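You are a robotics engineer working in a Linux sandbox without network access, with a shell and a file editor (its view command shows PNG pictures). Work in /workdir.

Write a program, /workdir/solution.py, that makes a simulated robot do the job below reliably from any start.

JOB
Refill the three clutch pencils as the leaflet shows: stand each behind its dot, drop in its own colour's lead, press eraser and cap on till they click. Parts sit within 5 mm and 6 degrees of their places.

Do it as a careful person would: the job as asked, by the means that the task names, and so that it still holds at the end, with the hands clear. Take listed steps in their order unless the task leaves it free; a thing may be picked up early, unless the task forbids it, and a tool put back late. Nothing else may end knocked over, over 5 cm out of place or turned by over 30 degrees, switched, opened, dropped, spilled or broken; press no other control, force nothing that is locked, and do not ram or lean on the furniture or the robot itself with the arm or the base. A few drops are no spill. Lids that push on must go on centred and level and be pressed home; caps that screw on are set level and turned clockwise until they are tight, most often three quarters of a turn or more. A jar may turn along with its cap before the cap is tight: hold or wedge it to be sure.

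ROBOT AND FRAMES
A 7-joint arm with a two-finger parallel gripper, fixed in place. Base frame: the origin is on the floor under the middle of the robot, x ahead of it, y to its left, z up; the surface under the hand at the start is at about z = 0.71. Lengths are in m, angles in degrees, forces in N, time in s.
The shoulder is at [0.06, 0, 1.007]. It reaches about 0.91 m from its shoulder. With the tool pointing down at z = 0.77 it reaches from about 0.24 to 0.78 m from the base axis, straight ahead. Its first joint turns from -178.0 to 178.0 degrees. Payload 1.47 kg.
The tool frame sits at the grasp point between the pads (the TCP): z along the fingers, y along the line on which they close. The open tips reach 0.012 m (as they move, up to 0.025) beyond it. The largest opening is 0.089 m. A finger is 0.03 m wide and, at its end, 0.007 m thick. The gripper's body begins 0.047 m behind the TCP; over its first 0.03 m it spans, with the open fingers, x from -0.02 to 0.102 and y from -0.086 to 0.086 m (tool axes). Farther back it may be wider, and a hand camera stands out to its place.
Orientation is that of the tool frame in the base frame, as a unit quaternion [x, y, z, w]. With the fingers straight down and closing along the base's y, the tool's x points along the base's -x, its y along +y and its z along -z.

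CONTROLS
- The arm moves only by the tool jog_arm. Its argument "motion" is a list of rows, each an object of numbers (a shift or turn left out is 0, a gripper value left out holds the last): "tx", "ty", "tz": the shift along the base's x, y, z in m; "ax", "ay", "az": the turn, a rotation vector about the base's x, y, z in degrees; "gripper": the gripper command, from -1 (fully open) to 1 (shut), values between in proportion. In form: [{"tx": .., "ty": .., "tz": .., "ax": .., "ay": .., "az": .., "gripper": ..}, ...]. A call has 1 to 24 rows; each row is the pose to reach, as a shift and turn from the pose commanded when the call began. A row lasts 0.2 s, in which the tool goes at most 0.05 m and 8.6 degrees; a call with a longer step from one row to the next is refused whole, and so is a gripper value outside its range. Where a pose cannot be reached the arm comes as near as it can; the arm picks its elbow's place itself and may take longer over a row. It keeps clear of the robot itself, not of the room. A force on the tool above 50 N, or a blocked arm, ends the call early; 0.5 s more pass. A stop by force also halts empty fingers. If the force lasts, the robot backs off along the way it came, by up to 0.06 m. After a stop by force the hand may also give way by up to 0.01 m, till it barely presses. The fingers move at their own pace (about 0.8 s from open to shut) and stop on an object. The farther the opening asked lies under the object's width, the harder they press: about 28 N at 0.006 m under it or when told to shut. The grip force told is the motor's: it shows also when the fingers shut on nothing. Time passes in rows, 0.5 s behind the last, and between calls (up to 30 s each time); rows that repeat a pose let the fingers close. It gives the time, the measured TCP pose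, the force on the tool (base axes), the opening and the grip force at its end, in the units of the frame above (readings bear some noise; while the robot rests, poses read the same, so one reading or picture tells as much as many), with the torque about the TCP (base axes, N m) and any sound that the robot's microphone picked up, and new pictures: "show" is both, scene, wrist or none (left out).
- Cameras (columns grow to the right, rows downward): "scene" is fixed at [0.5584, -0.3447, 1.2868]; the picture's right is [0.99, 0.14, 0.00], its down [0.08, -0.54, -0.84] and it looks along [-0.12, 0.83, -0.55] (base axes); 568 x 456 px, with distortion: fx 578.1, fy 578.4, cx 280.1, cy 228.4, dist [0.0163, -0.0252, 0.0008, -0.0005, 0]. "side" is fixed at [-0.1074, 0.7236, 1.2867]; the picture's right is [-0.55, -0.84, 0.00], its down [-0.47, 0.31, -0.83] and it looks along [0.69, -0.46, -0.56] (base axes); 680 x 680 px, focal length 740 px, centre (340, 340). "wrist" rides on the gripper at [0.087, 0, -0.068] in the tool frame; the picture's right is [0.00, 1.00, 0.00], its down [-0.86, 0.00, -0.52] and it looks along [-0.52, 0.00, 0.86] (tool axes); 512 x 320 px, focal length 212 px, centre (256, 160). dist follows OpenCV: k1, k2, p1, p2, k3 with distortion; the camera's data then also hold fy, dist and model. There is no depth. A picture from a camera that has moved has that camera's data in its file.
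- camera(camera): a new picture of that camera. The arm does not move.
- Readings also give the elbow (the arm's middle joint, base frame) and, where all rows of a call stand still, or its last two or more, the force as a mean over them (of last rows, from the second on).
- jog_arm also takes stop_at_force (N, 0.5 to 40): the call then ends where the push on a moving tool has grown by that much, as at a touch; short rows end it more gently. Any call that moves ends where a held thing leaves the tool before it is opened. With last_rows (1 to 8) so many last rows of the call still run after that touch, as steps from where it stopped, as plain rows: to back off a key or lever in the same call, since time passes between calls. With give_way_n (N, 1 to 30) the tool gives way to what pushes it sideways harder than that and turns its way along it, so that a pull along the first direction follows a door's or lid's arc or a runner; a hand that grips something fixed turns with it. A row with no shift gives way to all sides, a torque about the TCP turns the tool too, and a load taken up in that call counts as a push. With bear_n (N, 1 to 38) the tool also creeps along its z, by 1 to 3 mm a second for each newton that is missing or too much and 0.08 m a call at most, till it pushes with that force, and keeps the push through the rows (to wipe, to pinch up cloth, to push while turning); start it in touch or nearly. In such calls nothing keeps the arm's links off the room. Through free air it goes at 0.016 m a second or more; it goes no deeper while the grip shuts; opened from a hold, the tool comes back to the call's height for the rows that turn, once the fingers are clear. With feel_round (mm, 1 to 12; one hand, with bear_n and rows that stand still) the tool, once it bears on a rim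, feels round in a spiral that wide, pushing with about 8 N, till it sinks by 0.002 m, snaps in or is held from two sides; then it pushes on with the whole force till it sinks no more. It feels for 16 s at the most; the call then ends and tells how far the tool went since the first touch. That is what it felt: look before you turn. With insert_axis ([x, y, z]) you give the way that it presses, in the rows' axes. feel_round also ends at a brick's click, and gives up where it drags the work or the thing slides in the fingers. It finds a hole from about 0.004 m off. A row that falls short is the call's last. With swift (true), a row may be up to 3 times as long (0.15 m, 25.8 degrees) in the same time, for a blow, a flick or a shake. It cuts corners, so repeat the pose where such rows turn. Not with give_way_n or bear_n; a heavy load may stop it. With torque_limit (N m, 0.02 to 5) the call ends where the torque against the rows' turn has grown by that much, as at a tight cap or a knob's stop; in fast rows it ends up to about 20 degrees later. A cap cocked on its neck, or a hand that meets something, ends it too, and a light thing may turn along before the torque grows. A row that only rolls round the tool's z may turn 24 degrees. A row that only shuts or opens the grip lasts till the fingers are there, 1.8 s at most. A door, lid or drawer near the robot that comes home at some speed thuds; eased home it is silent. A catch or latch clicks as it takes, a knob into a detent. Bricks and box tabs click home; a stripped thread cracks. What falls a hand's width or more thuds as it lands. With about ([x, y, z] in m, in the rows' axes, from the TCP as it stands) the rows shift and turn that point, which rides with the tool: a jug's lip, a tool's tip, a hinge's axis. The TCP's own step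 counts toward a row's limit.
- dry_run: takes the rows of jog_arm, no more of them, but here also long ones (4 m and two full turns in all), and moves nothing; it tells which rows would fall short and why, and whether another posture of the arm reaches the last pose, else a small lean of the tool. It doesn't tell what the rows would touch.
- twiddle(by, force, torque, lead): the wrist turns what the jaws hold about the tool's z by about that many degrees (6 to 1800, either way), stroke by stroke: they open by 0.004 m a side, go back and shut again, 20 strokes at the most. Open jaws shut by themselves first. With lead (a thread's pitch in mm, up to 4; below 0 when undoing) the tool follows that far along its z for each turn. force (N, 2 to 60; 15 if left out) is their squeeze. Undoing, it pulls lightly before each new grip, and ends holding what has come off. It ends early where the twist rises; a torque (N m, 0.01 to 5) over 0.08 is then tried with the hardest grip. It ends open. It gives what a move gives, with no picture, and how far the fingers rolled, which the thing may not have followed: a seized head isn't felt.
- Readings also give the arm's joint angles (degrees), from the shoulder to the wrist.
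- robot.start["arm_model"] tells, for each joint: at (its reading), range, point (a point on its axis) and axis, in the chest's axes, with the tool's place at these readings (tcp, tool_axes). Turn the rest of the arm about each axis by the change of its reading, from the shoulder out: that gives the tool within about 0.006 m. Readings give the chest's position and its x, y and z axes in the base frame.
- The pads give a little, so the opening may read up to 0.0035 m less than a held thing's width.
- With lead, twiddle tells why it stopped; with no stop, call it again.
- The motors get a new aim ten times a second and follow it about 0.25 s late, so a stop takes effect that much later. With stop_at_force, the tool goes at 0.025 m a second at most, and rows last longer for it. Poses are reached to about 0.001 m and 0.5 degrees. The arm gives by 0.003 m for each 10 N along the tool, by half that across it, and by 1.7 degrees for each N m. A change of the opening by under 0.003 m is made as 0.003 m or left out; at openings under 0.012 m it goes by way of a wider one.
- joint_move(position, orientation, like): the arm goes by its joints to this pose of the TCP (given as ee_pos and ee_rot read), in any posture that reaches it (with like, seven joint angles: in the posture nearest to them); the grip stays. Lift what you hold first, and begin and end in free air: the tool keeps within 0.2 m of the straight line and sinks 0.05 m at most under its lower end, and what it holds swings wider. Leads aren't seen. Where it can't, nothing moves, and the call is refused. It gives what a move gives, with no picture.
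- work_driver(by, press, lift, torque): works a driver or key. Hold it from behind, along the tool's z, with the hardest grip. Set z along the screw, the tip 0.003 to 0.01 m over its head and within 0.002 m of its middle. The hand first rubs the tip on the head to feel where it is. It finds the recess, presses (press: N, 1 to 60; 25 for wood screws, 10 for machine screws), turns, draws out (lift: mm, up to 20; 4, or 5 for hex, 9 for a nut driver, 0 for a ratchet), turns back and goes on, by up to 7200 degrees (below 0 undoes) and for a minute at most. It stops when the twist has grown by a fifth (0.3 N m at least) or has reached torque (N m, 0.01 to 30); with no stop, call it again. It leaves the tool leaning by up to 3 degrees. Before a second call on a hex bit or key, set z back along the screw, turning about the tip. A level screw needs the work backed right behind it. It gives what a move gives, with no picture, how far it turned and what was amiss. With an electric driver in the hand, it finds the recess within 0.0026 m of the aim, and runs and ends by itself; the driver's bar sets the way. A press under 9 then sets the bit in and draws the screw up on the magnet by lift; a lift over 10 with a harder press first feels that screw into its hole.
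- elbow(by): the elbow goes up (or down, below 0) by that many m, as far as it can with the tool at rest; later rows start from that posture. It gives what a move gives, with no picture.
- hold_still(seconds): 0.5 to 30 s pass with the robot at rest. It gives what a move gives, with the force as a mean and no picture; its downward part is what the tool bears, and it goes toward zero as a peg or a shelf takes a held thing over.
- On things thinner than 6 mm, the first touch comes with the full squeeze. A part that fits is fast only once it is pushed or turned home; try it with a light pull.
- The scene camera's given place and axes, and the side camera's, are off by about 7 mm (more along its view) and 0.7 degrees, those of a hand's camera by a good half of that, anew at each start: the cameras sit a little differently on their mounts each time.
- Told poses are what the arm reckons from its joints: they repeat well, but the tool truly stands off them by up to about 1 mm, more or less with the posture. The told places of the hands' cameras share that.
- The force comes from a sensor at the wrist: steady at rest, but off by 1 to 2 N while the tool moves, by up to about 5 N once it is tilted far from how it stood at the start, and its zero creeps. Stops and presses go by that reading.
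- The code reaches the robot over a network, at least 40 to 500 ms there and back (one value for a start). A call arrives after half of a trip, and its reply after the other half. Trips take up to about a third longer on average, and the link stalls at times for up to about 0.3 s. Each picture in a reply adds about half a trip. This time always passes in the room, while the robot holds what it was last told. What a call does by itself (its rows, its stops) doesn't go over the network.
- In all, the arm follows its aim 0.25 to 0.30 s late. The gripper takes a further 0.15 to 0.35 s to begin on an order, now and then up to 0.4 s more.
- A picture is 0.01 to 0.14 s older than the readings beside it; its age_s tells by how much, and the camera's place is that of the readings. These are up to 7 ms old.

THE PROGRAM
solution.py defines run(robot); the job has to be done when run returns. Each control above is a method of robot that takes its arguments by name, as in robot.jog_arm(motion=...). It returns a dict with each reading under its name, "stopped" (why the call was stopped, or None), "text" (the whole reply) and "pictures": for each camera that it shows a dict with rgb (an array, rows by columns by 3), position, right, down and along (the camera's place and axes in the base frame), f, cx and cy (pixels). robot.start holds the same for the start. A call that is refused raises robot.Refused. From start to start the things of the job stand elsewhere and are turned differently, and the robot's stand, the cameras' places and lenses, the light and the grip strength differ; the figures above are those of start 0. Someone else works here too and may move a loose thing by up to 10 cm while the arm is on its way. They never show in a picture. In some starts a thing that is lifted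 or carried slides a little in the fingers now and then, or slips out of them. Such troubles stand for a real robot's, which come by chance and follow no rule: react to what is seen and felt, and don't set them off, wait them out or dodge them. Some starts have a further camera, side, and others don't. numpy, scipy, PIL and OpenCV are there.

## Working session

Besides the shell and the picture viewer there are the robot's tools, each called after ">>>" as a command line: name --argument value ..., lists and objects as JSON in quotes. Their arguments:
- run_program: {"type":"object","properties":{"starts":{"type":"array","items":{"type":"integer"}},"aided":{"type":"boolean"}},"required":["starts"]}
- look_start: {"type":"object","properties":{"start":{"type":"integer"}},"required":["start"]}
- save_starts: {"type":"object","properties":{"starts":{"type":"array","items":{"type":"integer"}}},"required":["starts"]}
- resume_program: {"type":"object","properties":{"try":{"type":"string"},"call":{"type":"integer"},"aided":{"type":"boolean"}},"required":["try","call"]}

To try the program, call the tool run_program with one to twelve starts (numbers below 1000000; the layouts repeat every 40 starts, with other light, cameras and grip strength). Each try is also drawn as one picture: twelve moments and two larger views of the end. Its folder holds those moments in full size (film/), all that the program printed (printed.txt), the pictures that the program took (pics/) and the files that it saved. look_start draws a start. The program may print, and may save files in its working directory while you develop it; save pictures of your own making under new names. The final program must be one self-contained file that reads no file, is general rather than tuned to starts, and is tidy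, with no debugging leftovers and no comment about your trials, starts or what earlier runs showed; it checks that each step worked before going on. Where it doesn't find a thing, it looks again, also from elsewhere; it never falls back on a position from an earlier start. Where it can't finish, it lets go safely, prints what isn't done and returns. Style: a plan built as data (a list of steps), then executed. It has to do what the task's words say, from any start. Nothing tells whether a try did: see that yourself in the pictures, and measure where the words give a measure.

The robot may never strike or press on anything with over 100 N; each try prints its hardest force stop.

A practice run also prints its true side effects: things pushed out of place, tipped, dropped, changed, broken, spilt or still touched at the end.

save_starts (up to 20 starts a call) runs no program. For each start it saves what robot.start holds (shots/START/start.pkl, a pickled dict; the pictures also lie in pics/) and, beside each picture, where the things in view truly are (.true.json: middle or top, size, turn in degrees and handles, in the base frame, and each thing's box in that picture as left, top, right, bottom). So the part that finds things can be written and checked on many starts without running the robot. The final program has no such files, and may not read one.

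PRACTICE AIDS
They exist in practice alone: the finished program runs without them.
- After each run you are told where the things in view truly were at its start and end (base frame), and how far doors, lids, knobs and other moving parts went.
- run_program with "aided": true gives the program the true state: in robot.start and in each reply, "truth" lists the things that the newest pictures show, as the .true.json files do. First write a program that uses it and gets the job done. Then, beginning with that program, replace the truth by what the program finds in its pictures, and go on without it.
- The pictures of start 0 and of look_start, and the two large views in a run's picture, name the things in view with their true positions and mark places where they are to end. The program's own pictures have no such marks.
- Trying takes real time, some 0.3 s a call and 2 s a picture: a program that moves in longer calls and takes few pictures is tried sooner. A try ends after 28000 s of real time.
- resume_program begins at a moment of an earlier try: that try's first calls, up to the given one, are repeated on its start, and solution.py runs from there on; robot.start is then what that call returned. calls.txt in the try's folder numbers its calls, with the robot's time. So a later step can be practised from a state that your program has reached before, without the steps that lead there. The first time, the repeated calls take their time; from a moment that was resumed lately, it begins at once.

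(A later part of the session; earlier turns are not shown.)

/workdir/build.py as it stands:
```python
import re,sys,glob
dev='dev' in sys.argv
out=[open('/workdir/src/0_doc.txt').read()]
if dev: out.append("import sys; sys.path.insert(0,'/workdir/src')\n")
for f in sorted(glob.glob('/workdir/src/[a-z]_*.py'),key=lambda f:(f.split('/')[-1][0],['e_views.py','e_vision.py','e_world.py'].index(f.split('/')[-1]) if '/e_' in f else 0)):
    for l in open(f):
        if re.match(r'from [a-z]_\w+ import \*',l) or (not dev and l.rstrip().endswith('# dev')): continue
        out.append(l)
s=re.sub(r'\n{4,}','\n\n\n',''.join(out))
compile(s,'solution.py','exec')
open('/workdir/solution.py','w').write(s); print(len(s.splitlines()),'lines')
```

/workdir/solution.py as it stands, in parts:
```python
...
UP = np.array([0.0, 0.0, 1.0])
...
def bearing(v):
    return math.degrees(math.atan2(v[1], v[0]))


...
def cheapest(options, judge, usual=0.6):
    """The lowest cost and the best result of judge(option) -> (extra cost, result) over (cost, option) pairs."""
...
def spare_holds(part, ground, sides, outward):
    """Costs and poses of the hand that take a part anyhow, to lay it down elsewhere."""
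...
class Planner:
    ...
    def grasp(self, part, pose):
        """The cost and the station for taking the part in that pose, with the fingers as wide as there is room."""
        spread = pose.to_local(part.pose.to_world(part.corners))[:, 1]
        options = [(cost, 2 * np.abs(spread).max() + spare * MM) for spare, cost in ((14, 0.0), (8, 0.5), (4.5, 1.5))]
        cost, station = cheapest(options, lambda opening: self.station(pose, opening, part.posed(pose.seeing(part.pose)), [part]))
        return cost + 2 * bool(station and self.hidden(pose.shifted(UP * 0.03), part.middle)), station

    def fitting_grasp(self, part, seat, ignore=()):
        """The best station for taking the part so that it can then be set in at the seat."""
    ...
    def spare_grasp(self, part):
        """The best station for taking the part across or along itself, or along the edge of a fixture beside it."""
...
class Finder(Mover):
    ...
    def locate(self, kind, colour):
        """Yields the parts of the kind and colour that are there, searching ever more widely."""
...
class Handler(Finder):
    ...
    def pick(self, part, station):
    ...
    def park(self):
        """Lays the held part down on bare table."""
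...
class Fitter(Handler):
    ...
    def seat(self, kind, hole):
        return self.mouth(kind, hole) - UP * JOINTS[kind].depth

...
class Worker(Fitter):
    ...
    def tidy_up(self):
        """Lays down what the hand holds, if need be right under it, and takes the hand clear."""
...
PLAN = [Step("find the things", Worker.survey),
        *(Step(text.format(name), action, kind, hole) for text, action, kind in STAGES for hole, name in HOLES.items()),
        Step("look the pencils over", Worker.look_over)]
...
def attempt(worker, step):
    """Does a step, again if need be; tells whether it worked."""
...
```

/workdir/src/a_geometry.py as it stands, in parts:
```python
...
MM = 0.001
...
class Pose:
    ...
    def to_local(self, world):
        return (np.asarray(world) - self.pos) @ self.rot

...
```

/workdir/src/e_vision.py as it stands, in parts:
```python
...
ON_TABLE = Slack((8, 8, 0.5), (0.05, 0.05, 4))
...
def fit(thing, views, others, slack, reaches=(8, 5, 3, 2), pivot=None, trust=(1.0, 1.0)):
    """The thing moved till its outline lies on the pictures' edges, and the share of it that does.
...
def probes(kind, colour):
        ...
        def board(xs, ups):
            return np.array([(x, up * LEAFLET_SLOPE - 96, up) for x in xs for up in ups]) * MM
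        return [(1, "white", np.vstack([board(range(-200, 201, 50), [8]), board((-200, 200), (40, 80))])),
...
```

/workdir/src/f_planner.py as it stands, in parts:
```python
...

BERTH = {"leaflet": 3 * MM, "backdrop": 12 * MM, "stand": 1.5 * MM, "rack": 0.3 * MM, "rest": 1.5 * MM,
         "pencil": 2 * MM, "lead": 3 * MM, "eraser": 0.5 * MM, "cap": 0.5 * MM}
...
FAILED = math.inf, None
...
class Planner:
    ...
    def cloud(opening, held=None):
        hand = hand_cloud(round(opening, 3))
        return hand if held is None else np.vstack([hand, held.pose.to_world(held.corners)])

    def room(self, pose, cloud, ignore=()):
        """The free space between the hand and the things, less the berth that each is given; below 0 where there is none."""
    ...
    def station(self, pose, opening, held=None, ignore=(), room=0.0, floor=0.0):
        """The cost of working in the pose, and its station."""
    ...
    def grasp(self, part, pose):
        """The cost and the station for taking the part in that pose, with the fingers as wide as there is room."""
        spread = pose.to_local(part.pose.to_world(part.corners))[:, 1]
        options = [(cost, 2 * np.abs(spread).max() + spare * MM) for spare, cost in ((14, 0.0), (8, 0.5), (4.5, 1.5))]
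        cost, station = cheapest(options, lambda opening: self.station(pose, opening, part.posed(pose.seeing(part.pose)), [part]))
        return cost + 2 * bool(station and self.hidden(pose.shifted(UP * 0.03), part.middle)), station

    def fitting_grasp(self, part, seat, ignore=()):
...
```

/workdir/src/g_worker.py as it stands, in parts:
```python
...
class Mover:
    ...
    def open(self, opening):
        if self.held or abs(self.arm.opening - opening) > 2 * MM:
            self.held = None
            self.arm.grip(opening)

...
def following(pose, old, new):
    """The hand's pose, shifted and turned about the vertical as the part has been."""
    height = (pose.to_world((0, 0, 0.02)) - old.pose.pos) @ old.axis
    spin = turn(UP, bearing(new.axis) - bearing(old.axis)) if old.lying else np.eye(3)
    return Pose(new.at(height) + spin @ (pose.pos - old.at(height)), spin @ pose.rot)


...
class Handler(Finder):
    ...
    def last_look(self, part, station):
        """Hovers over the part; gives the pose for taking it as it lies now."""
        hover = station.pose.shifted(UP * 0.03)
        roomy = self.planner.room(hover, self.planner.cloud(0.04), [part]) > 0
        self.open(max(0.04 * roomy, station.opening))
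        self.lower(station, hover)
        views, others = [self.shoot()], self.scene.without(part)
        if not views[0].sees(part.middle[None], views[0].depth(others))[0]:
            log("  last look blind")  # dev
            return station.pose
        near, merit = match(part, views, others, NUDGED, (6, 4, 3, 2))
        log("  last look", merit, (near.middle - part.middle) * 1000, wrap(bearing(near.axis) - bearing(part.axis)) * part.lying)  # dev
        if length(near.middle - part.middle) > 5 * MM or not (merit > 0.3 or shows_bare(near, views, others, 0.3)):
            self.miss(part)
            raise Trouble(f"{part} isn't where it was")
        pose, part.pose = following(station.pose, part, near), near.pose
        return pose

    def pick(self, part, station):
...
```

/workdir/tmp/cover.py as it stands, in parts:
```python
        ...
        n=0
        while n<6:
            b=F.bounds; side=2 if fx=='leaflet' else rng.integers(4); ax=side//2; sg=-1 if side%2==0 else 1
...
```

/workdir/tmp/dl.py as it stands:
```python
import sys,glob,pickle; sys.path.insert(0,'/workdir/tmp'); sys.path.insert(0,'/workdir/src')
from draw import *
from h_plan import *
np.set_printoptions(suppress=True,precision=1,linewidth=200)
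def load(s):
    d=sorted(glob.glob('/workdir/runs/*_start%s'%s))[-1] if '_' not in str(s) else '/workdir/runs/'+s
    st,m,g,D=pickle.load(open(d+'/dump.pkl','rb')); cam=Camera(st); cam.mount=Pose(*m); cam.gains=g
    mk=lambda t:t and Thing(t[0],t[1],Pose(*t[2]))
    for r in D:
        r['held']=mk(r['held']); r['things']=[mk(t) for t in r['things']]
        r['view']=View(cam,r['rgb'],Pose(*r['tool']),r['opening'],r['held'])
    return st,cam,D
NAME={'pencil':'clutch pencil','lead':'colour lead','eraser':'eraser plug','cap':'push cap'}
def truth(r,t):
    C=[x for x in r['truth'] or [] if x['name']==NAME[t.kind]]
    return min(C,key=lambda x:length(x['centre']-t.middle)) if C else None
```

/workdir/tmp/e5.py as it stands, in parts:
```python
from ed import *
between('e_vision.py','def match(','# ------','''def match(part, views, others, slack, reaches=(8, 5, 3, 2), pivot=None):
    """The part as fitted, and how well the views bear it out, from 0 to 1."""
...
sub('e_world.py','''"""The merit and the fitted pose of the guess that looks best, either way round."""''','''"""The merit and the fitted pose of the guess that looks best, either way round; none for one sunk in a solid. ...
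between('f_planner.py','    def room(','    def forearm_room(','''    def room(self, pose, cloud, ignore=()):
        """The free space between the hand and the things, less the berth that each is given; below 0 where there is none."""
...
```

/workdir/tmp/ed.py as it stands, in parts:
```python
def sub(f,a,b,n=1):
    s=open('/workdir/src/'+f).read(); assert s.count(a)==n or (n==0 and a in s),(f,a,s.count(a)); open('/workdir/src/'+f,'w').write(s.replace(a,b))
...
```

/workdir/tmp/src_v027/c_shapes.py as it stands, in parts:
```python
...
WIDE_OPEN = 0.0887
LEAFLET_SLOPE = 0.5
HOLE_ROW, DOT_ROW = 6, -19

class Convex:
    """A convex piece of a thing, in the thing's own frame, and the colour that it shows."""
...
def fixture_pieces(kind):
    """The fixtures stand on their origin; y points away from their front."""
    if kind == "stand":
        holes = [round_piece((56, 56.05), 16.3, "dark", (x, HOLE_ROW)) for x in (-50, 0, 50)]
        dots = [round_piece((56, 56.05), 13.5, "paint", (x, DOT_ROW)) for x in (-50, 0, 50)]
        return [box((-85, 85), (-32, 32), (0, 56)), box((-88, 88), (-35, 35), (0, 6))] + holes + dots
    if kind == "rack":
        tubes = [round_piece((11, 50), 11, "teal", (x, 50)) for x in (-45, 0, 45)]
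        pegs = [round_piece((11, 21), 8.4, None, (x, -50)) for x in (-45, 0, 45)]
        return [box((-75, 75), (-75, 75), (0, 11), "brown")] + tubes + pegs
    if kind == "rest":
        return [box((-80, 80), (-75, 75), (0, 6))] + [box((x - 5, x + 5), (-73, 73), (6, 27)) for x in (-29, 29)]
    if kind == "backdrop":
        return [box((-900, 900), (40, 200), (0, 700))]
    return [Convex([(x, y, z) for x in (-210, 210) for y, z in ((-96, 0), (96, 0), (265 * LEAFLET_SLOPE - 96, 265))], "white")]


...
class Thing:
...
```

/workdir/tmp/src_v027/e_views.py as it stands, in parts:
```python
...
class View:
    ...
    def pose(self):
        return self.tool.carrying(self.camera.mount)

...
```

View /workdir/tmp/a.png

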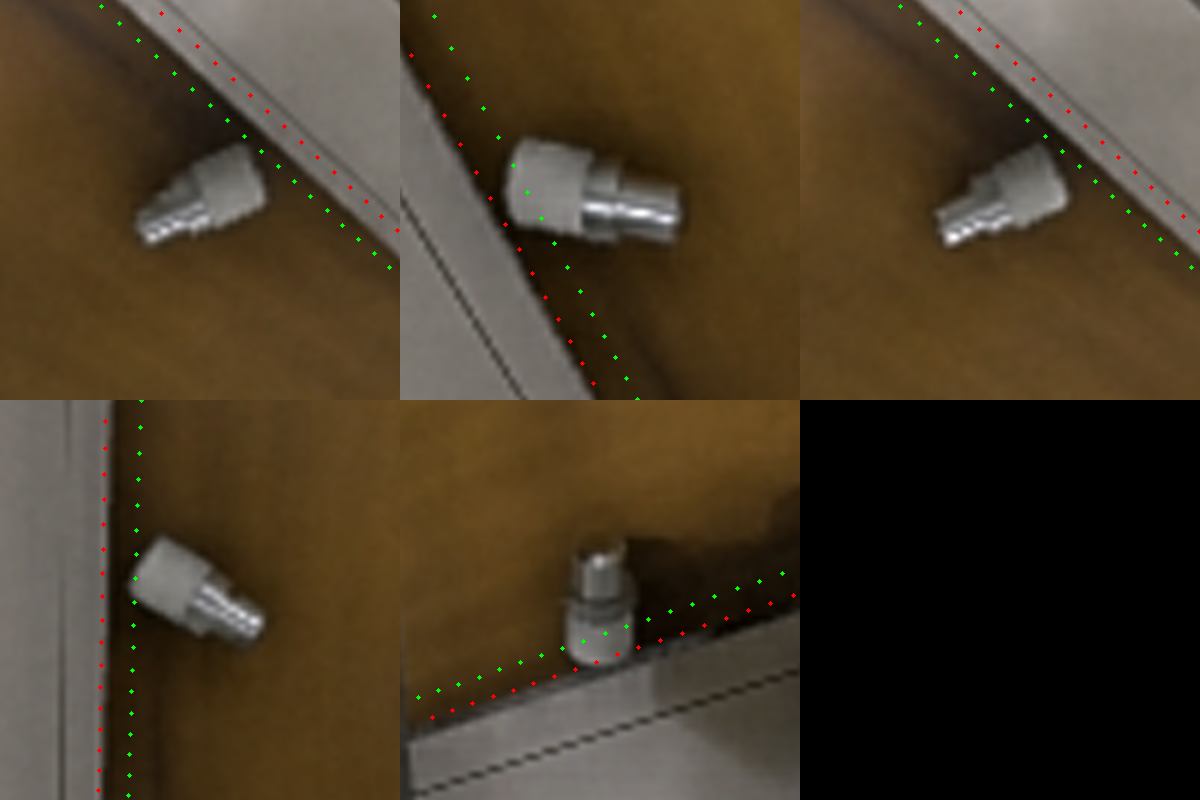

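```bash
cd /workdir/tmp && cat > leaf2.py <<'E'
from dl import *
import json, c_shapes
np.set_printoptions(precision=1)
orig=c_shapes.fixture_pieces
data=[]
for d in sorted(glob.glob('/workdir/runs/02[6-9]_start*')):
    s=int(d[-3:]); T={}
    for f in glob.glob(f'/workdir/shots/{s%40}/pics/*.true.json'):
        for t in json.load(open(f))['things']: T[t['name']]=t
    if 'pencil leaflet' not in T or len(data)>9: continue
    st,cam,D=load(d.split('/')[-1])
    data.append((s,np.array(T['pencil leaflet']['centre']),[r['view'] for r in D[:3]],[t for t in D[-1]['things'] if t.kind=='leaflet'][0],[t for t in D[-1]['things'] if t.kind=='stand']))
for prof in (((-96,0),(96,0),(36.5,265)),((-96.5,4),(96,0),(36.5,265)),((-96.5,4),(96,0),(33,265)),((-96.5,4),(96,0),(30,265)),((-96.5,4),(96,0),(40,265))):
    P=[Convex([(x,y,z) for x in(-210,210) for y,z in prof],'white')]
    c_shapes.fixture_pieces=lambda k:P if k=='leaflet' else orig(k)
    out=[]
    for s,c,views,lf,oth in data:
        n,sh=fit(Thing('leaflet',None,lf.pose),views,oth,ON_TABLE); out.append(np.r_[n.pose.to_local(c)*1000,sh*100])
    print(prof,np.mean(out,0),np.std(out,0),len(out))
E
python3 leaf2.py
```

```text
((-96, 0), (96, 0), (36.5, 265)) [  0.4  -1.2 132.7  76. ] [0.6 0.5 0.5 7.3] 9
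((-96.5, 4), (96, 0), (36.5, 265)) [  0.3  -0.  133.3  77.5] [0.5 0.6 0.5 7.7] 9
((-96.5, 4), (96, 0), (33, 265)) [  0.3  -0.  133.3  75.1] [0.5 0.6 0.5 8.1] 9
((-96.5, 4), (96, 0), (30, 265)) [  0.2  -0.  133.3  73.2] [0.4 0.6 0.5 8.5] 9
((-96.5, 4), (96, 0), (40, 265)) [  0.4  -0.  133.2  80.1] [0.5 0.6 0.5 7.2] 9
```

```bash
cd /workdir/tmp && cat > e6.py <<'E'
from ed import *
sub('c_shapes.py','''LEAFLET_SLOPE = 0.5
''','''LEAFLET_FOOT, LEAFLET_SLOPE = -98.6, 0.53
''')
sub('c_shapes.py','''    return [Convex([(x, y, z) for x in (-210, 210) for y, z in ((-96, 0), (96, 0), (265 * LEAFLET_SLOPE - 96, 265))], "white")]
''','''    profile = [(LEAFLET_FOOT + z * LEAFLET_SLOPE, z) for z in (4, 265)] + [(96, 0)]
    return [Convex([(x, y, z) for x in (-210, 210) for y, z in profile], "white")]
''')
sub('e_vision.py','up * LEAFLET_SLOPE - 96','LEAFLET_FOOT + up * LEAFLET_SLOPE')
sub('f_planner.py','"leaflet": 3 * MM','"leaflet": 1.5 * MM')
sub(G,'''        pose, part.pose = following(station.pose, part, near), near.pose
        return pose
''','''        pose, part.pose = following(station.pose, part, near), near.pose
        return pose if self.planner.room(pose, self.planner.cloud(station.opening), [part]) > -0.5 * MM else station.pose
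''')
sub(G,'gives the pose for taking it as it lies now."""','gives the pose for taking it as it lies now, if the fingers have room there."""')
sub('f_planner.py','''        options = [(cost, 2 * np.abs(spread).max() + spare * MM) for spare, cost in ((14, 0.0), (8, 0.5), (4.5, 1.5))]
''','''        options = [(cost, 2 * np.abs(spread).max() + spare * MM) for spare, cost in ((14, 0.0), (8, 0.5), (4.5, 1.5))]
        if self.room(pose, self.cloud(options[-1][1]), [part]) < 0:
            return FAILED
''')
E
python3 e6.py; sed -i '/d-=.0013/d; s/while n<6/while n<4/' cover.py; time W=1 timeout 550 python3 cover.py 123 131 134
```

```text
123 leaflet eraser side 2 [ 109.  -100.7    4. ] 90
131 stand eraser side 2 [ 64.2 -39.2   4. ] 90
('leaflet', 'eraser', 'any') 6 / 6 t 1.6 max 1.9
('leaflet', 'eraser', 'along') 5 / 6 t 1.9 max 2.1
('leaflet', 'cap', 'any') 6 / 6 t 2.5 max 4.7
('leaflet', 'cap', 'along') 6 / 6 t 2.0 max 2.6
('stand', 'eraser', 'any') 5 / 6 t 1.9 max 4.2
('stand', 'eraser', 'along') 6 / 6 t 2.0 max 2.6
('stand', 'cap', 'any') 6 / 6 t 1.0 max 2.1
('stand', 'cap', 'along') 6 / 6 t 1.4 max 2.0
('rack', 'eraser', 'any') 6 / 6 t 1.8 max 3.0
('rack', 'eraser', 'along') 6 / 6 t 2.4 max 3.2
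('rack', 'cap', 'any') 6 / 6 t 1.5 max 2.5
('rack', 'cap', 'along') 6 / 6 t 0.8 max 1.5
('rest', 'eraser', 'any') 6 / 6 t 1.0 max 1.7
('rest', 'eraser', 'along') 6 / 6 t 1.5 max 2.2
('rest', 'cap', 'any') 6 / 6 t 0.6 max 1.3
('rest', 'cap', 'along') 6 / 6 t 0.6 max 1.4
real	2m28.366s
user	2m22.915s
sys	0m0.316s
```

```bash
cd /workdir && python3 build.py dev && cat >> solution.py <<'E'


def execute(worker, undone):
    global SPARE_EDGES, SPARE_SLANTS, SPARE_GRIP
    attempt(worker, PLAN[0])
    normal = SPARE_EDGES, SPARE_SLANTS, SPARE_GRIP
    tests = [("len", (-14,), [(5, 0)], 12.5), ("len", (-16,), [(0, 0)], 12.5), ("len", (16,), [(0, 0)], 12.5), ("len", (14,), [(9, 0)], 12.5),
             ("len", (15,), [(0, 0)], 12.5), ("x", (14, -14), [(0, 0)], 3), ("x", (14, -14), [(0, 0)], 7.5)]
    for way, edges, slants, grip in tests:
        try:
            part = next(worker.locate("eraser", None))
            if part is not worker.parked:
                worker.pick(part, worker.planner.spare_grasp(part) if part.lying else worker.planner.fitting_grasp(part, worker.seat("pencil", 1) + UP * .1))
                worker.park()
                part = next(worker.locate("eraser", None))
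            SPARE_EDGES, SPARE_SLANTS, SPARE_GRIP = edges, slants, {"eraser": (grip,)}
            sides = bearing(part.axis) + np.array([0, 180]) + 90 * (way == "len")
            holds = [h for h in spare_holds(part, worker.scene.table, sides, 0) if way == "len" or abs(h[1].to_local(part.top)[0]) > .016]
            st = cheapest(holds, lambda pose: worker.planner.grasp(part, pose))[1]
            SPARE_EDGES, SPARE_SLANTS, SPARE_GRIP = normal
            if not st:
                print(way, edges, "none"); continue
            p0 = part.middle
            worker.pick(part, st)
            op = worker.arm.opening
            worker.park()
            print(way, edges, slants, grip, "ok %.1f" % (op * 1000))
        except Trouble as t:
            print(way, edges, slants, grip, t, p0 * 1000)
            worker.tidy_up()
E
```

```text
1973 lines
```

>>> run_program --starts '[133]'

```text
start 133: the program ran to its end; ended at 646 s after 252 calls; force stops 0; side effects: none; picture: runs/030_start133/film.png
truly, at the start (base frame, m): pencil stand middle [0.384, 0.432, 0.738], turned -38.0 degrees; clutch pencil middle [0.201, 0.537, 0.738], turned 134.0 degrees; colour lead middle [0.583, 0.265, 0.769], turned -45.0 degrees; clutch pencil middle [0.236, 0.57, 0.738], turned 134.0 degrees; colour lead middle [0.52, 0.329, 0.769], turned -45.0 degrees; clutch pencil middle [0.166, 0.504, 0.738], turned 134.0 degrees; colour lead middle [0.551, 0.297, 0.769], turned -45.0 degrees; eraser plug middle [0.535, 0.135, 0.714], turned -64.0 degrees; push cap middle [0.513, 0.195, 0.735], turned -45.0 degrees; eraser plug middle [0.376, 0.295, 0.714], turned 138.0 degrees; push cap middle [0.481, 0.226, 0.735], turned -45.0 degrees; eraser plug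 middle [0.507, 0.152, 0.714], turned -64.0 degrees; push cap middle [0.451, 0.274, 0.728], turned -48.0 degrees; refill rack middle [0.516, 0.262, 0.735], turned -45.0 degrees; pencil leaflet middle [0.521, 0.602, 0.843], turned -36.0 degrees
truly, at the end (base frame, m): pencil stand middle [0.384, 0.432, 0.738], turned -38.0 degrees; clutch pencil middle [0.201, 0.537, 0.738], turned 134.0 degrees; colour lead middle [0.583, 0.265, 0.769], turned -45.0 degrees; clutch pencil middle [0.236, 0.57, 0.738], turned 134.0 degrees; colour lead middle [0.52, 0.329, 0.769], turned -45.0 degrees; clutch pencil middle [0.166, 0.504, 0.738], turned 134.0 degrees; colour lead middle [0.551, 0.297, 0.769], turned -45.0 degrees; eraser plug middle [0.593, 0.11, 0.714], turned 134.0 degrees; push cap middle [0.513, 0.195, 0.735], turned -45.0 degrees; eraser plug middle [0.376, 0.295, 0.714], turned 138.0 degrees; push cap middle [0.481, 0.226, 0.735], turned -45.0 degrees; eraser plug middle [0.507, 0.152, 0.714], turned -64.0 degrees; push cap middle [0.451, 0.274, 0.728], turned -48.0 degrees; refill rack middle [0.516, 0.262, 0.735], turned -45.0 degrees
len (-14,) [(5, 0)] 12.5 ok 16.3
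len (-16,) [(0, 0)] 12.5 ok 16.0
len (16,) [(0, 0)] 12.5 ok 16.0
len (14,) [(9, 0)] 12.5 ok 16.0
len (15,) [(0, 0)] 12.5 ok 16.0
x (14, -14) [(0, 0)] 3 ok 6.0
x (14, -14) [(0, 0)] 7.5 ok 8.0
```

```bash
cd /workdir && python3 build.py dev
```

```text
1973 lines
```

>>> run_program --starts '[163,165,193,127,128,129,130,137,138,139]'

```text
start 163: the program ran to its end; ended at 993 s after 491 calls; force stops 0; side effects: none; picture: runs/031_start163/film.png
truly, at the start (base frame, m): pencil stand middle [0.504, 0.227, 0.738], turned 4.0 degrees; clutch pencil middle [0.359, 0.37, 0.738], turned 120.0 degrees; colour lead middle [0.721, 0.09, 0.769], turned -40.0 degrees; clutch pencil middle [0.4, 0.394, 0.738], turned 120.0 degrees; colour lead middle [0.653, 0.148, 0.769], turned -40.0 degrees; clutch pencil middle [0.317, 0.346, 0.738], turned 120.0 degrees; colour lead middle [0.687, 0.119, 0.769], turned -40.0 degrees; eraser plug middle [0.62, 0.11, 0.723], turned -40.0 degrees; push cap middle [0.656, 0.014, 0.735], turned -40.0 degrees; eraser plug middle [0.655, 0.081, 0.723], turned -40.0 degrees; push cap middle [0.622, 0.043, 0.735], turned -40.0 degrees; eraser plug middle [0.653, 0.242, 0.714], turned 22.0 degrees; push cap middle [0.598, 0.077, 0.728], turned 18.0 degrees; pencil rest middle [0.357, 0.373, 0.723], turned -60.0 degrees; eraser middle [0.332, 0.587, 0.716], turned -30.0 degrees; pencil leaflet middle [0.638, 0.472, 0.843], turned -50.0 degrees
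truly, at the end (base frame, m): pencil stand middle [0.504, 0.227, 0.738], turned 4.0 degrees; clutch pencil middle [0.454, 0.232, 0.785], turned 90.0 degrees; colour lead middle [0.454, 0.23, 0.781], turned -8.0 degrees; clutch pencil middle [0.504, 0.233, 0.785], turned 88.0 degrees; colour lead middle [0.505, 0.233, 0.781], turned -55.0 degrees; clutch pencil middle [0.555, 0.237, 0.785], turned 91.0 degrees; colour lead middle [0.554, 0.236, 0.781], turned -54.0 degrees; push cap middle [0.454, 0.231, 0.848], turned -10.0 degrees; eraser plug middle [0.454, 0.231, 0.85], turned -26.0 degrees; push cap middle [0.504, 0.232, 0.848], turned -176.0 degrees; eraser plug middle [0.555, 0.236, 0.85], turned 101.0 degrees; push cap middle [0.555, 0.236, 0.848], turned 105.0 degrees; refill rack middle [0.655, 0.081, 0.735], turned -40.0 degrees; pencil rest middle [0.357, 0.373, 0.723], turned -60.0 degrees; pencil leaflet middle [0.638, 0.472, 0.843], turned -50.0 degrees; top grey drawer middle [0.446, 0.362, 0.549], slid to 0.0 (shut 0.0, open 0.4)
truly, parts that move: top grey drawer slides from 0 (shut) to 400 (open) mm: 0 at the start, 0 to 0 on the way, 0 at the end
All three pencils are refilled.

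start 165: the program ran to its end; ended at 958 s after 476 calls; force stops 0; side effects: none; picture: runs/031_start165/film.png
truly, at the start (base frame, m): pencil stand middle [0.49, 0.387, 0.738], turned 72.0 degrees; clutch pencil middle [0.262, 0.577, 0.738], turned 149.0 degrees; colour lead middle [0.725, 0.265, 0.769], turned -45.0 degrees; clutch pencil middle [0.287, 0.618, 0.738], turned 149.0 degrees; colour lead middle [0.661, 0.329, 0.769], turned -45.0 degrees; clutch pencil middle [0.237, 0.536, 0.738], turned 149.0 degrees; colour lead middle [0.693, 0.297, 0.769], turned -45.0 degrees; eraser plug middle [0.626, 0.294, 0.723], turned -45.0 degrees; push cap middle [0.654, 0.195, 0.735], turned -45.0 degrees; eraser plug middle [0.607, 0.362, 0.714], turned -126.0 degrees; push cap middle [0.622, 0.227, 0.735], turned -45.0 degrees; eraser plug middle [0.707, 0.33, 0.714], turned 27.0 degrees; push cap middle [0.59, 0.258, 0.735], turned -45.0 degrees; pencil rest middle [0.259, 0.578, 0.723], turned -31.0 degrees
truly, at the end (base frame, m): pencil stand middle [0.49, 0.387, 0.738], turned 72.0 degrees; clutch pencil middle [0.469, 0.341, 0.785], turned -47.0 degrees; colour lead middle [0.469, 0.342, 0.781], turned -120.0 degrees; clutch pencil middle [0.484, 0.39, 0.785], turned 119.0 degrees; colour lead middle [0.485, 0.389, 0.781], turned -44.0 degrees; clutch pencil middle [0.499, 0.437, 0.785], turned 134.0 degrees; colour lead middle [0.5, 0.436, 0.781], turned -47.0 degrees; eraser plug middle [0.485, 0.389, 0.85], turned 29.0 degrees; push cap middle [0.469, 0.341, 0.848], turned -45.0 degrees; eraser plug middle [0.469, 0.341, 0.85], turned 107.0 degrees; push cap middle [0.485, 0.389, 0.848], turned -45.0 degrees;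 eraser plug middle [0.5, 0.436, 0.85], turned -178.0 degrees; push cap middle [0.5, 0.436, 0.848], turned -45.0 degrees; refill rack middle [0.657, 0.262, 0.735], turned -45.0 degrees; pencil leaflet middle [0.627, 0.617, 0.843], turned -56.0 degrees; pencil rest middle [0.259, 0.578, 0.723], turned -31.0 degrees
truly, parts that move: remote volume down button slides from 0 (shut) to 2 (open) mm: -0 at the start, -0 to -0 on the way, -0 at the end; top grey drawer slides from 0 (shut) to 400 (open) mm: 0 at the start, 0 to 0 on the way, 0 at the end; remote volume up button slides from 0 (shut) to 2 (open) mm: -0 at the start, -0 to -0 on the way, -0 at the end
All three pencils are refilled.

start 193: the program ran to its end; ended at 1555 s after 768 calls; force stops 0; side effects: none; picture: runs/031_start193/film.png
truly, at the start (base frame, m): pencil stand middle [0.481, 0.453, 0.738], turned -135.0 degrees; clutch pencil middle [0.354, 0.559, 0.738], turned 119.0 degrees; colour lead middle [0.689, 0.301, 0.769], turned -45.0 degrees; clutch pencil middle [0.396, 0.582, 0.738], turned 119.0 degrees; colour lead middle [0.626, 0.364, 0.769], turned -45.0 degrees; clutch pencil middle [0.311, 0.536, 0.738], turned 119.0 degrees; colour lead middle [0.657, 0.333, 0.769], turned -45.0 degrees; push cap middle [0.619, 0.23, 0.735], turned -45.0 degrees; eraser plug middle [0.732, 0.302, 0.718], turned -24.0 degrees; push cap middle [0.587, 0.262, 0.735], turned -45.0 degrees; eraser plug middle [0.653, 0.207, 0.714], turned -168.0 degrees; push cap middle [0.555, 0.294, 0.735], turned -45.0 degrees; pencil rest middle [0.352, 0.562, 0.723], turned -61.0 degrees
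truly, at the end (base frame, m): pencil stand middle [0.481, 0.453, 0.738], turned -135.0 degrees; clutch pencil middle [0.519, 0.485, 0.785], turned 150.0 degrees; colour lead middle [0.52, 0.484, 0.781], turned -121.0 degrees; clutch pencil middle [0.486, 0.447, 0.785], turned -58.0 degrees; colour lead middle [0.486, 0.448, 0.781], turned -42.0 degrees; clutch pencil middle [0.449, 0.414, 0.785], turned 135.0 degrees; colour lead middle [0.45, 0.413, 0.782], turned -45.0 degrees; push cap middle [0.52, 0.484, 0.848], turned -45.0 degrees; eraser plug middle [0.45, 0.413, 0.85], turned 163.0 degrees; push cap middle [0.486, 0.448, 0.848], turned -45.0 degrees; eraser plug middle [0.52, 0.484, 0.85], turned -86.0 degrees; push cap middle [0.45, 0.413, 0.849], turned -45.0 degrees; pencil leaflet middle [0.658, 0.599, 0.843], turned -53.0 degrees; pencil rest middle [0.352, 0.562, 0.723], turned -61.0 degrees; refill rack middle [0.622, 0.297, 0.735], turned -45.0 degrees; top grey drawer middle [0.411, 0.538, 0.549], slid to 0.0 (shut 0.0, open 0.4)
truly, parts that move: top grey drawer slides from 0 (shut) to 400 (open) mm: 0 at the start, 0 to 0 on the way, 0 at the end
press an eraser into the middle pencil: the eraser isn't where it was
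All three pencils are refilled.

start 127: the program ran to its end; ended at 1367 s after 605 calls; force stops 0; side effects: none; picture: runs/031_start127/film.png
truly, at the start (base frame, m): pencil stand middle [0.41, 0.334, 0.738], turned 106.0 degrees; clutch pencil middle [0.208, 0.484, 0.738], turned 135.0 degrees; colour lead middle [0.654, 0.195, 0.769], turned -45.0 degrees; clutch pencil middle [0.242, 0.518, 0.738], turned 135.0 degrees; colour lead middle [0.59, 0.258, 0.769], turned -45.0 degrees; clutch pencil middle [0.174, 0.45, 0.738], turned 135.0 degrees; colour lead middle [0.622, 0.227, 0.769], turned -45.0 degrees; eraser plug middle [0.462, 0.199, 0.714], turned 145.0 degrees; push cap middle [0.583, 0.124, 0.735], turned -45.0 degrees; eraser plug middle [0.631, 0.265, 0.714], turned 26.0 degrees; push cap middle [0.551, 0.156, 0.735], turned -45.0 degrees; eraser plug middle [0.567, 0.082, 0.714], turned 174.0 degrees; push cap middle [0.52, 0.188, 0.735], turned -45.0 degrees; pencil rest middle [0.206, 0.487, 0.723], turned -45.0 degrees; pencil leaflet middle [0.628, 0.476, 0.843], turned -45.0 degrees; refill rack middle [0.587, 0.191, 0.735], turned -45.0 degrees
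truly, at the end (base frame, m): pencil stand middle [0.41, 0.334, 0.738], turned 106.0 degrees; clutch pencil middle [0.419, 0.284, 0.785], turned 0.0 degrees; colour lead middle [0.418, 0.284, 0.781], turned -42.0 degrees; clutch pencil middle [0.406, 0.332, 0.785], turned 7.0 degrees; colour lead middle [0.405, 0.332, 0.781], turned -159.0 degrees; clutch pencil middle [0.39, 0.38, 0.785], turned 105.0 degrees; colour lead middle [0.391, 0.38, 0.781], turned -58.0 degrees; eraser plug middle [0.405, 0.331, 0.85], turned -163.0 degrees; push cap middle [0.418, 0.284, 0.848], turned 1.0 degrees; eraser plug middle [0.418, 0.284, 0.85], turned 0.0 degrees; push cap middle [0.405, 0.331, 0.848], turned -149.0 degrees; eraser plug middle [0.391, 0.38, 0.85], turned -114.0 degrees; push cap middle [0.391, 0.38, 0.848], turned -121.0 degrees; pencil leaflet middle [0.628, 0.476, 0.843], turned -45.0 degrees; refill rack middle [0.587, 0.191, 0.735], turned -45.0 degrees; pencil rest middle [0.206, 0.487, 0.723], turned -45.0 degrees
truly, parts that move: top grey drawer slides from 0 (shut) to 400 (open) mm: 0 at the start, 0 to 0 on the way, 0 at the end
the eraser slipped out of the fingers
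press an eraser into the middle pencil: the eraser isn't on the pencil
All three pencils are refilled.

start 128: the program ran to its end; ended at 1107 s after 470 calls; force stops 0; side effects: none; picture: runs/031_start128/film.png
truly, at the start (base frame, m): pencil stand middle [0.413, 0.354, 0.738], turned -60.0 degrees; clutch pencil middle [0.217, 0.516, 0.738], turned 138.0 degrees; colour lead middle [0.61, 0.214, 0.769], turned -39.0 degrees; clutch pencil middle [0.249, 0.552, 0.738], turned 138.0 degrees; colour lead middle [0.54, 0.271, 0.769], turned -39.0 degrees; clutch pencil middle [0.185, 0.48, 0.738], turned 138.0 degrees; colour lead middle [0.575, 0.242, 0.769], turned -39.0 degrees; eraser plug middle [0.642, 0.225, 0.714], turned 55.0 degrees; push cap middle [0.544, 0.119, 0.728], turned -45.0 degrees; eraser plug middle [0.556, 0.332, 0.714], turned -124.0 degrees; push cap middle [0.511, 0.165, 0.735], turned -39.0 degrees; eraser plug middle [0.578, 0.175, 0.723], turned -39.0 degrees; push cap middle [0.477, 0.193, 0.735], turned -39.0 degrees; pencil leaflet middle [0.581, 0.519, 0.843], turned -45.0 degrees; refill rack middle [0.543, 0.203, 0.735], turned -39.0 degrees; pencil rest middle [0.215, 0.518, 0.723], turned -42.0 degrees
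truly, at the end (base frame, m): pencil stand middle [0.413, 0.354, 0.738], turned -60.0 degrees; clutch pencil middle [0.393, 0.402, 0.785], turned 107.0 degrees; colour lead middle [0.393, 0.402, 0.782], turned -83.0 degrees; clutch pencil middle [0.419, 0.357, 0.785], turned -15.0 degrees; colour lead middle [0.418, 0.358, 0.781], turned -31.0 degrees; clutch pencil middle [0.444, 0.313, 0.785], turned -60.0 degrees; colour lead middle [0.443, 0.314, 0.781], turned -54.0 degrees; push cap middle [0.393, 0.401, 0.849], turned 119.0 degrees; eraser plug middle [0.393, 0.401, 0.85], turned 11.0 degrees; push cap middle [0.418, 0.358, 0.848], turned -114.0 degrees; eraser plug middle [0.418, 0.358, 0.85], turned -117.0 degrees; push cap middle [0.443, 0.314, 0.848], turned -145.0 degrees; pencil leaflet middle [0.581, 0.519, 0.843], turned -45.0 degrees; refill rack middle [0.543, 0.203, 0.735], turned -39.0 degrees; pencil rest middle [0.215, 0.518, 0.723], turned -42.0 degrees; top grey drawer middle [0.34, 0.468, 0.549], slid to 0.0 (shut 0.0, open 0.4)
truly, parts that move: remote volume down button slides from 0 (shut) to 2 (open) mm: -0 at the start, -0 to -0 on the way, -0 at the end; top grey drawer slides from 0 (shut) to 400 (open) mm: 0 at the start, 0 to 0 on the way, 0 at the end
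All three pencils are refilled.

start 129: the program ran to its end; ended at 1210 s after 529 calls; force stops 0; side effects: none; picture: runs/031_start129/film.png
truly, at the start (base frame, m): pencil stand middle [0.536, 0.411, 0.738], turned 106.0 degrees; clutch pencil middle [0.343, 0.51, 0.738], turned 150.0 degrees; colour lead middle [0.725, 0.265, 0.769], turned -45.0 degrees; clutch pencil middle [0.367, 0.552, 0.738], turned 150.0 degrees; colour lead middle [0.661, 0.329, 0.769], turned -45.0 degrees; clutch pencil middle [0.319, 0.469, 0.738], turned 150.0 degrees; colour lead middle [0.693, 0.297, 0.769], turned -45.0 degrees; eraser plug middle [0.756, 0.246, 0.714], turned -31.0 degrees; push cap middle [0.654, 0.195, 0.735], turned -45.0 degrees; eraser plug middle [0.713, 0.2, 0.714], turned -120.0 degrees; push cap middle [0.622, 0.227, 0.735], turned -45.0 degrees; eraser plug middle [0.567, 0.211, 0.714], turned -160.0 degrees; push cap middle [0.573, 0.261, 0.728], turned 133.0 degrees; refill rack middle [0.658, 0.262, 0.735], turned -45.0 degrees
truly, at the end (base frame, m): pencil stand middle [0.536, 0.411, 0.738], turned 106.0 degrees; clutch pencil middle [0.544, 0.361, 0.785], turned -44.0 degrees; colour lead middle [0.543, 0.361, 0.781], turned -111.0 degrees; clutch pencil middle [0.53, 0.41, 0.785], turned 136.0 degrees; colour lead middle [0.53, 0.409, 0.782], turned -41.0 degrees; clutch pencil middle [0.516, 0.458, 0.785], turned 135.0 degrees; colour lead middle [0.516, 0.458, 0.781], turned -45.0 degrees; eraser plug middle [0.516, 0.458, 0.85], turned 143.0 degrees; push cap middle [0.543, 0.362, 0.848], turned -45.0 degrees; eraser plug middle [0.53, 0.409, 0.85], turned 161.0 degrees; push cap middle [0.53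, 0.409, 0.849], turned -45.0 degrees; eraser plug middle [0.543, 0.362, 0.85], turned 147.0 degrees; push cap middle [0.516, 0.458, 0.848], turned 91.0 degrees; pencil leaflet middle [0.659, 0.594, 0.843], turned -51.0 degrees; refill rack middle [0.657, 0.262, 0.735], turned -45.0 degrees; pencil rest middle [0.341, 0.512, 0.723], turned -30.0 degrees
truly, parts that move: top grey drawer slides from 0 (shut) to 400 (open) mm: 0 at the start, 0 to 0 on the way, 0 at the end
All three pencils are refilled.

start 130: the program ran to its end; ended at 1087 s after 515 calls; force stops 0; side effects: none; picture: runs/031_start130/film.png
truly, at the start (base frame, m): pencil stand middle [0.414, 0.257, 0.738], turned -65.0 degrees; clutch pencil middle [0.268, 0.388, 0.738], turned 133.0 degrees; colour lead middle [0.654, 0.124, 0.769], turned -45.0 degrees; clutch pencil middle [0.303, 0.421, 0.738], turned 133.0 degrees; colour lead middle [0.59, 0.188, 0.769], turned -45.0 degrees; clutch pencil middle [0.233, 0.355, 0.738], turned 133.0 degrees; colour lead middle [0.622, 0.156, 0.769], turned -45.0 degrees; eraser plug middle [0.464, 0.115, 0.714], turned -150.0 degrees; push cap middle [0.583, 0.053, 0.735], turned -45.0 degrees; eraser plug middle [0.664, 0.225, 0.714], turned -37.0 degrees; push cap middle [0.54, 0.096, 0.728], turned 15.0 degrees; eraser plug middle [0.537, 0.052, 0.714], turned -169.0 degrees; push cap middle [0.52, 0.117, 0.735], turned -45.0 degrees; pencil rest middle [0.266, 0.39, 0.723], turned -47.0 degrees; eraser middle [0.261, 0.587, 0.716], turned -30.0 degrees
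truly, at the end (base frame, m): pencil stand middle [0.414, 0.257, 0.738], turned -65.0 degrees; clutch pencil middle [0.398, 0.306, 0.785], turned 73.0 degrees; colour lead middle [0.398, 0.305, 0.781], turned -17.0 degrees; clutch pencil middle [0.421, 0.259, 0.785], turned -1.0 degrees; colour lead middle [0.42, 0.258, 0.781], turned -62.0 degrees; clutch pencil middle [0.442, 0.215, 0.785], turned 0.0 degrees; colour lead middle [0.441, 0.215, 0.782], turned 16.0 degrees; eraser plug middle [0.398, 0.305, 0.85], turned 11.0 degrees; push cap middle [0.398, 0.305, 0.848], turned -16.0 degrees; eraser plug middle [0.42, 0.259, 0.85], turned -13.0 degrees; push cap middle [0.42, 0.259, 0.848], turned 0.0 degrees; eraser plug middle [0.441, 0.214, 0.85], turned -11.0 degrees; push cap middle [0.441, 0.214, 0.849], turned -75.0 degrees; refill rack middle [0.587, 0.12, 0.735], turned -45.0 degrees; pencil rest middle [0.266, 0.39, 0.723], turned -47.0 degrees; pencil leaflet middle [0.629, 0.447, 0.843], turned -45.0 degrees
truly, parts that move: top grey drawer slides from 0 (shut) to 400 (open) mm: 0 at the start, 0 to 0 on the way, 0 at the end
All three pencils are refilled.

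start 137: the program ran to its end; ended at 1208 s after 498 calls; force stops 0; side effects: none; picture: runs/031_start137/film.png
truly, at the start (base frame, m): pencil stand middle [0.416, 0.4, 0.738], turned -47.0 degrees; clutch pencil middle [0.19, 0.517, 0.738], turned 141.0 degrees; colour lead middle [0.619, 0.23, 0.769], turned -45.0 degrees; clutch pencil middle [0.221, 0.554, 0.738], turned 141.0 degrees; colour lead middle [0.555, 0.294, 0.769], turned -45.0 degrees; clutch pencil middle [0.16, 0.479, 0.738], turned 141.0 degrees; colour lead middle [0.587, 0.262, 0.769], turned -45.0 degrees; eraser plug middle [0.514, 0.15, 0.714], turned -131.0 degrees; push cap middle [0.548, 0.159, 0.735], turned -45.0 degrees; eraser plug middle [0.551, 0.226, 0.723], turned -45.0 degrees; push cap middle [0.516, 0.191, 0.735], turned -45.0 degrees; eraser plug middle [0.501, 0.316, 0.714], turned -174.0 degrees; push cap middle [0.484, 0.223, 0.735], turned -45.0 degrees; pencil rest middle [0.188, 0.519, 0.723], turned -39.0 degrees; refill rack middle [0.551, 0.226, 0.735], turned -45.0 degrees; pencil leaflet middle [0.524, 0.573, 0.843], turned -35.0 degrees
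truly, at the end (base frame, m): pencil stand middle [0.416, 0.4, 0.738], turned -47.0 degrees; clutch pencil middle [0.386, 0.441, 0.785], turned 122.0 degrees; colour lead middle [0.387, 0.441, 0.781], turned -118.0 degrees; clutch pencil middle [0.42, 0.405, 0.785], turned 116.0 degrees; colour lead middle [0.421, 0.404, 0.781], turned -49.0 degrees; clutch pencil middle [0.455, 0.366, 0.785], turned -58.0 degrees; colour lead middle [0.454, 0.367, 0.782], turned -40.0 degrees; eraser plug middle [0.387, 0.441, 0.85], turned 132.0 degrees; push cap middle [0.387, 0.441, 0.848], turned -104.0 degrees; eraser plug middle [0.454, 0.367, 0.85], turned 61.0 degrees; push cap middle [0.421, 0.404, 0.848], turned -121.0 degrees; eraser plug middle [0.421, 0.404, 0.85], turned -176.0 degrees; push cap middle [0.454, 0.367, 0.849], turned -135.0 degrees; pencil leaflet middle [0.524, 0.573, 0.843], turned -35.0 degrees; refill rack middle [0.551, 0.227, 0.735], turned -45.0 degrees; pencil rest middle [0.188, 0.519, 0.723], turned -39.0 degrees
truly, parts that move: top grey drawer slides from 0 (shut) to 400 (open) mm: 0 at the start, 0 to 0 on the way, 0 at the end; remote volume down button slides from 0 (shut) to 2 (open) mm: -0 at the start, -0 to -0 on the way, -0 at the end
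All three pencils are refilled.

start 138: the program ran to its end; ended at 1087 s after 465 calls; force stops 0; side effects: none; picture: runs/031_start138/film.png
truly, at the start (base frame, m): pencil stand middle [0.557, 0.33, 0.738], turned 109.0 degrees; clutch pencil middle [0.34, 0.467, 0.738], turned 153.0 degrees; colour lead middle [0.728, 0.162, 0.769], turned -44.0 degrees; clutch pencil middle [0.362, 0.51, 0.738], turned 153.0 degrees; colour lead middle [0.664, 0.225, 0.769], turned -44.0 degrees; clutch pencil middle [0.319, 0.424, 0.738], turned 153.0 degrees; colour lead middle [0.696, 0.194, 0.769], turned -44.0 degrees; eraser plug middle [0.75, 0.211, 0.714], turned -99.0 degrees; push cap middle [0.659, 0.091, 0.735], turned -44.0 degrees; eraser plug middle [0.794, 0.09, 0.714], turned 158.0 degrees; push cap middle [0.626, 0.122, 0.735], turned -44.0 degrees; eraser plug middle [0.693, 0.127, 0.723], turned -44.0 degrees; push cap middle [0.594, 0.153, 0.735], turned -44.0 degrees; refill rack middle [0.661, 0.158, 0.735], turned -44.0 degrees
truly, at the end (base frame, m): pencil stand middle [0.557, 0.33, 0.738], turned 109.0 degrees; clutch pencil middle [0.568, 0.28, 0.785], turned -60.0 degrees; colour lead middle [0.567, 0.281, 0.781], turned -129.0 degrees; clutch pencil middle [0.55, 0.33, 0.785], turned 117.0 degrees; colour lead middle [0.551, 0.329, 0.781], turned -47.0 degrees; clutch pencil middle [0.535, 0.376, 0.785], turned 120.0 degrees; colour lead middle [0.535, 0.375, 0.781], turned -44.0 degrees; eraser plug middle [0.535, 0.376, 0.85], turned 134.0 degrees; push cap middle [0.568, 0.281, 0.848], turned -45.0 degrees; eraser plug middle [0.568, 0.281, 0.85], turned -104.0 degrees; push cap middle [0.551, 0.329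, 0.848], turned -76.0 degrees; eraser plug middle [0.551, 0.329, 0.85], turned -31.0 degrees; push cap middle [0.535, 0.376, 0.848], turned -89.0 degrees; pencil leaflet middle [0.741, 0.464, 0.843], turned -40.0 degrees; refill rack middle [0.661, 0.157, 0.735], turned -44.0 degrees; pencil rest middle [0.337, 0.469, 0.723], turned -27.0 degrees
truly, parts that move: top grey drawer slides from 0 (shut) to 400 (open) mm: 0 at the start, 0 to 0 on the way, 0 at the end; remote volume down button slides from 0 (shut) to 2 (open) mm: -0 at the start, -0 to -0 on the way, -0 at the end
All three pencils are refilled.

start 139: the program ran to its end; ended at 1230 s after 566 calls; force stops 0; side effects: none; picture: runs/031_start139/film.png
truly, at the start (base frame, m): pencil stand middle [0.425, 0.392, 0.738], turned 1.0 degrees; clutch pencil middle [0.188, 0.517, 0.738], turned 142.0 degrees; colour lead middle [0.619, 0.23, 0.769], turned -45.0 degrees; clutch pencil middle [0.217, 0.555, 0.738], turned 142.0 degrees; colour lead middle [0.555, 0.294, 0.769], turned -45.0 degrees; clutch pencil middle [0.158, 0.479, 0.738], turned 142.0 degrees; colour lead middle [0.587, 0.262, 0.769], turned -45.0 degrees; eraser plug middle [0.51, 0.156, 0.714], turned -138.0 degrees; push cap middle [0.548, 0.176, 0.728], turned -46.0 degrees; push cap middle [0.516, 0.191, 0.735], turned -45.0 degrees; eraser plug middle [0.568, 0.124, 0.714], turned -76.0 degrees; push cap middle [0.484, 0.223, 0.735], turned -45.0 degrees; refill rack middle [0.551, 0.226, 0.735], turned -45.0 degrees
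truly, at the end (base frame, m): pencil stand middle [0.425, 0.392, 0.738], turned 1.0 degrees; clutch pencil middle [0.375, 0.397, 0.785], turned 105.0 degrees; colour lead middle [0.375, 0.396, 0.781], turned -121.0 degrees; clutch pencil middle [0.425, 0.398, 0.785], turned 121.0 degrees; colour lead middle [0.426, 0.397, 0.781], turned -41.0 degrees; clutch pencil middle [0.476, 0.398, 0.785], turned -73.0 degrees; colour lead middle [0.476, 0.399, 0.781], turned -45.0 degrees; eraser plug middle [0.375, 0.396, 0.85], turned -33.0 degrees; push cap middle [0.375, 0.396, 0.848], turned 106.0 degrees; push cap middle [0.426, 0.397, 0.848], turned 165.0 degrees; eraser plug middle [0.426, 0.397, 0.85], turned 92.0 degrees; push cap middle [0.475, 0.399, 0.848], turned -135.0 degrees; pencil leaflet middle [0.586, 0.531, 0.843], turned -43.0 degrees; refill rack middle [0.552, 0.226, 0.735], turned -45.0 degrees; pencil rest middle [0.185, 0.519, 0.723], turned -38.0 degrees; top grey drawer middle [0.34, 0.468, 0.549], slid to 0.0 (shut 0.0, open 0.4)
truly, parts that move: top grey drawer slides from 0 (shut) to 400 (open) mm: 0 at the start, 0 to 0 on the way, 0 at the end; remote volume down button slides from 0 (shut) to 2 (open) mm: -0 at the start, -0 to -0 on the way, -0 at the end; remote volume up button slides from 0 (shut) to 2 (open) mm: -0 at the start, -0 to -0 on the way, -0 at the end
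press an eraser into the right pencil: the hand met something or fell short
All three pencils are refilled.
```

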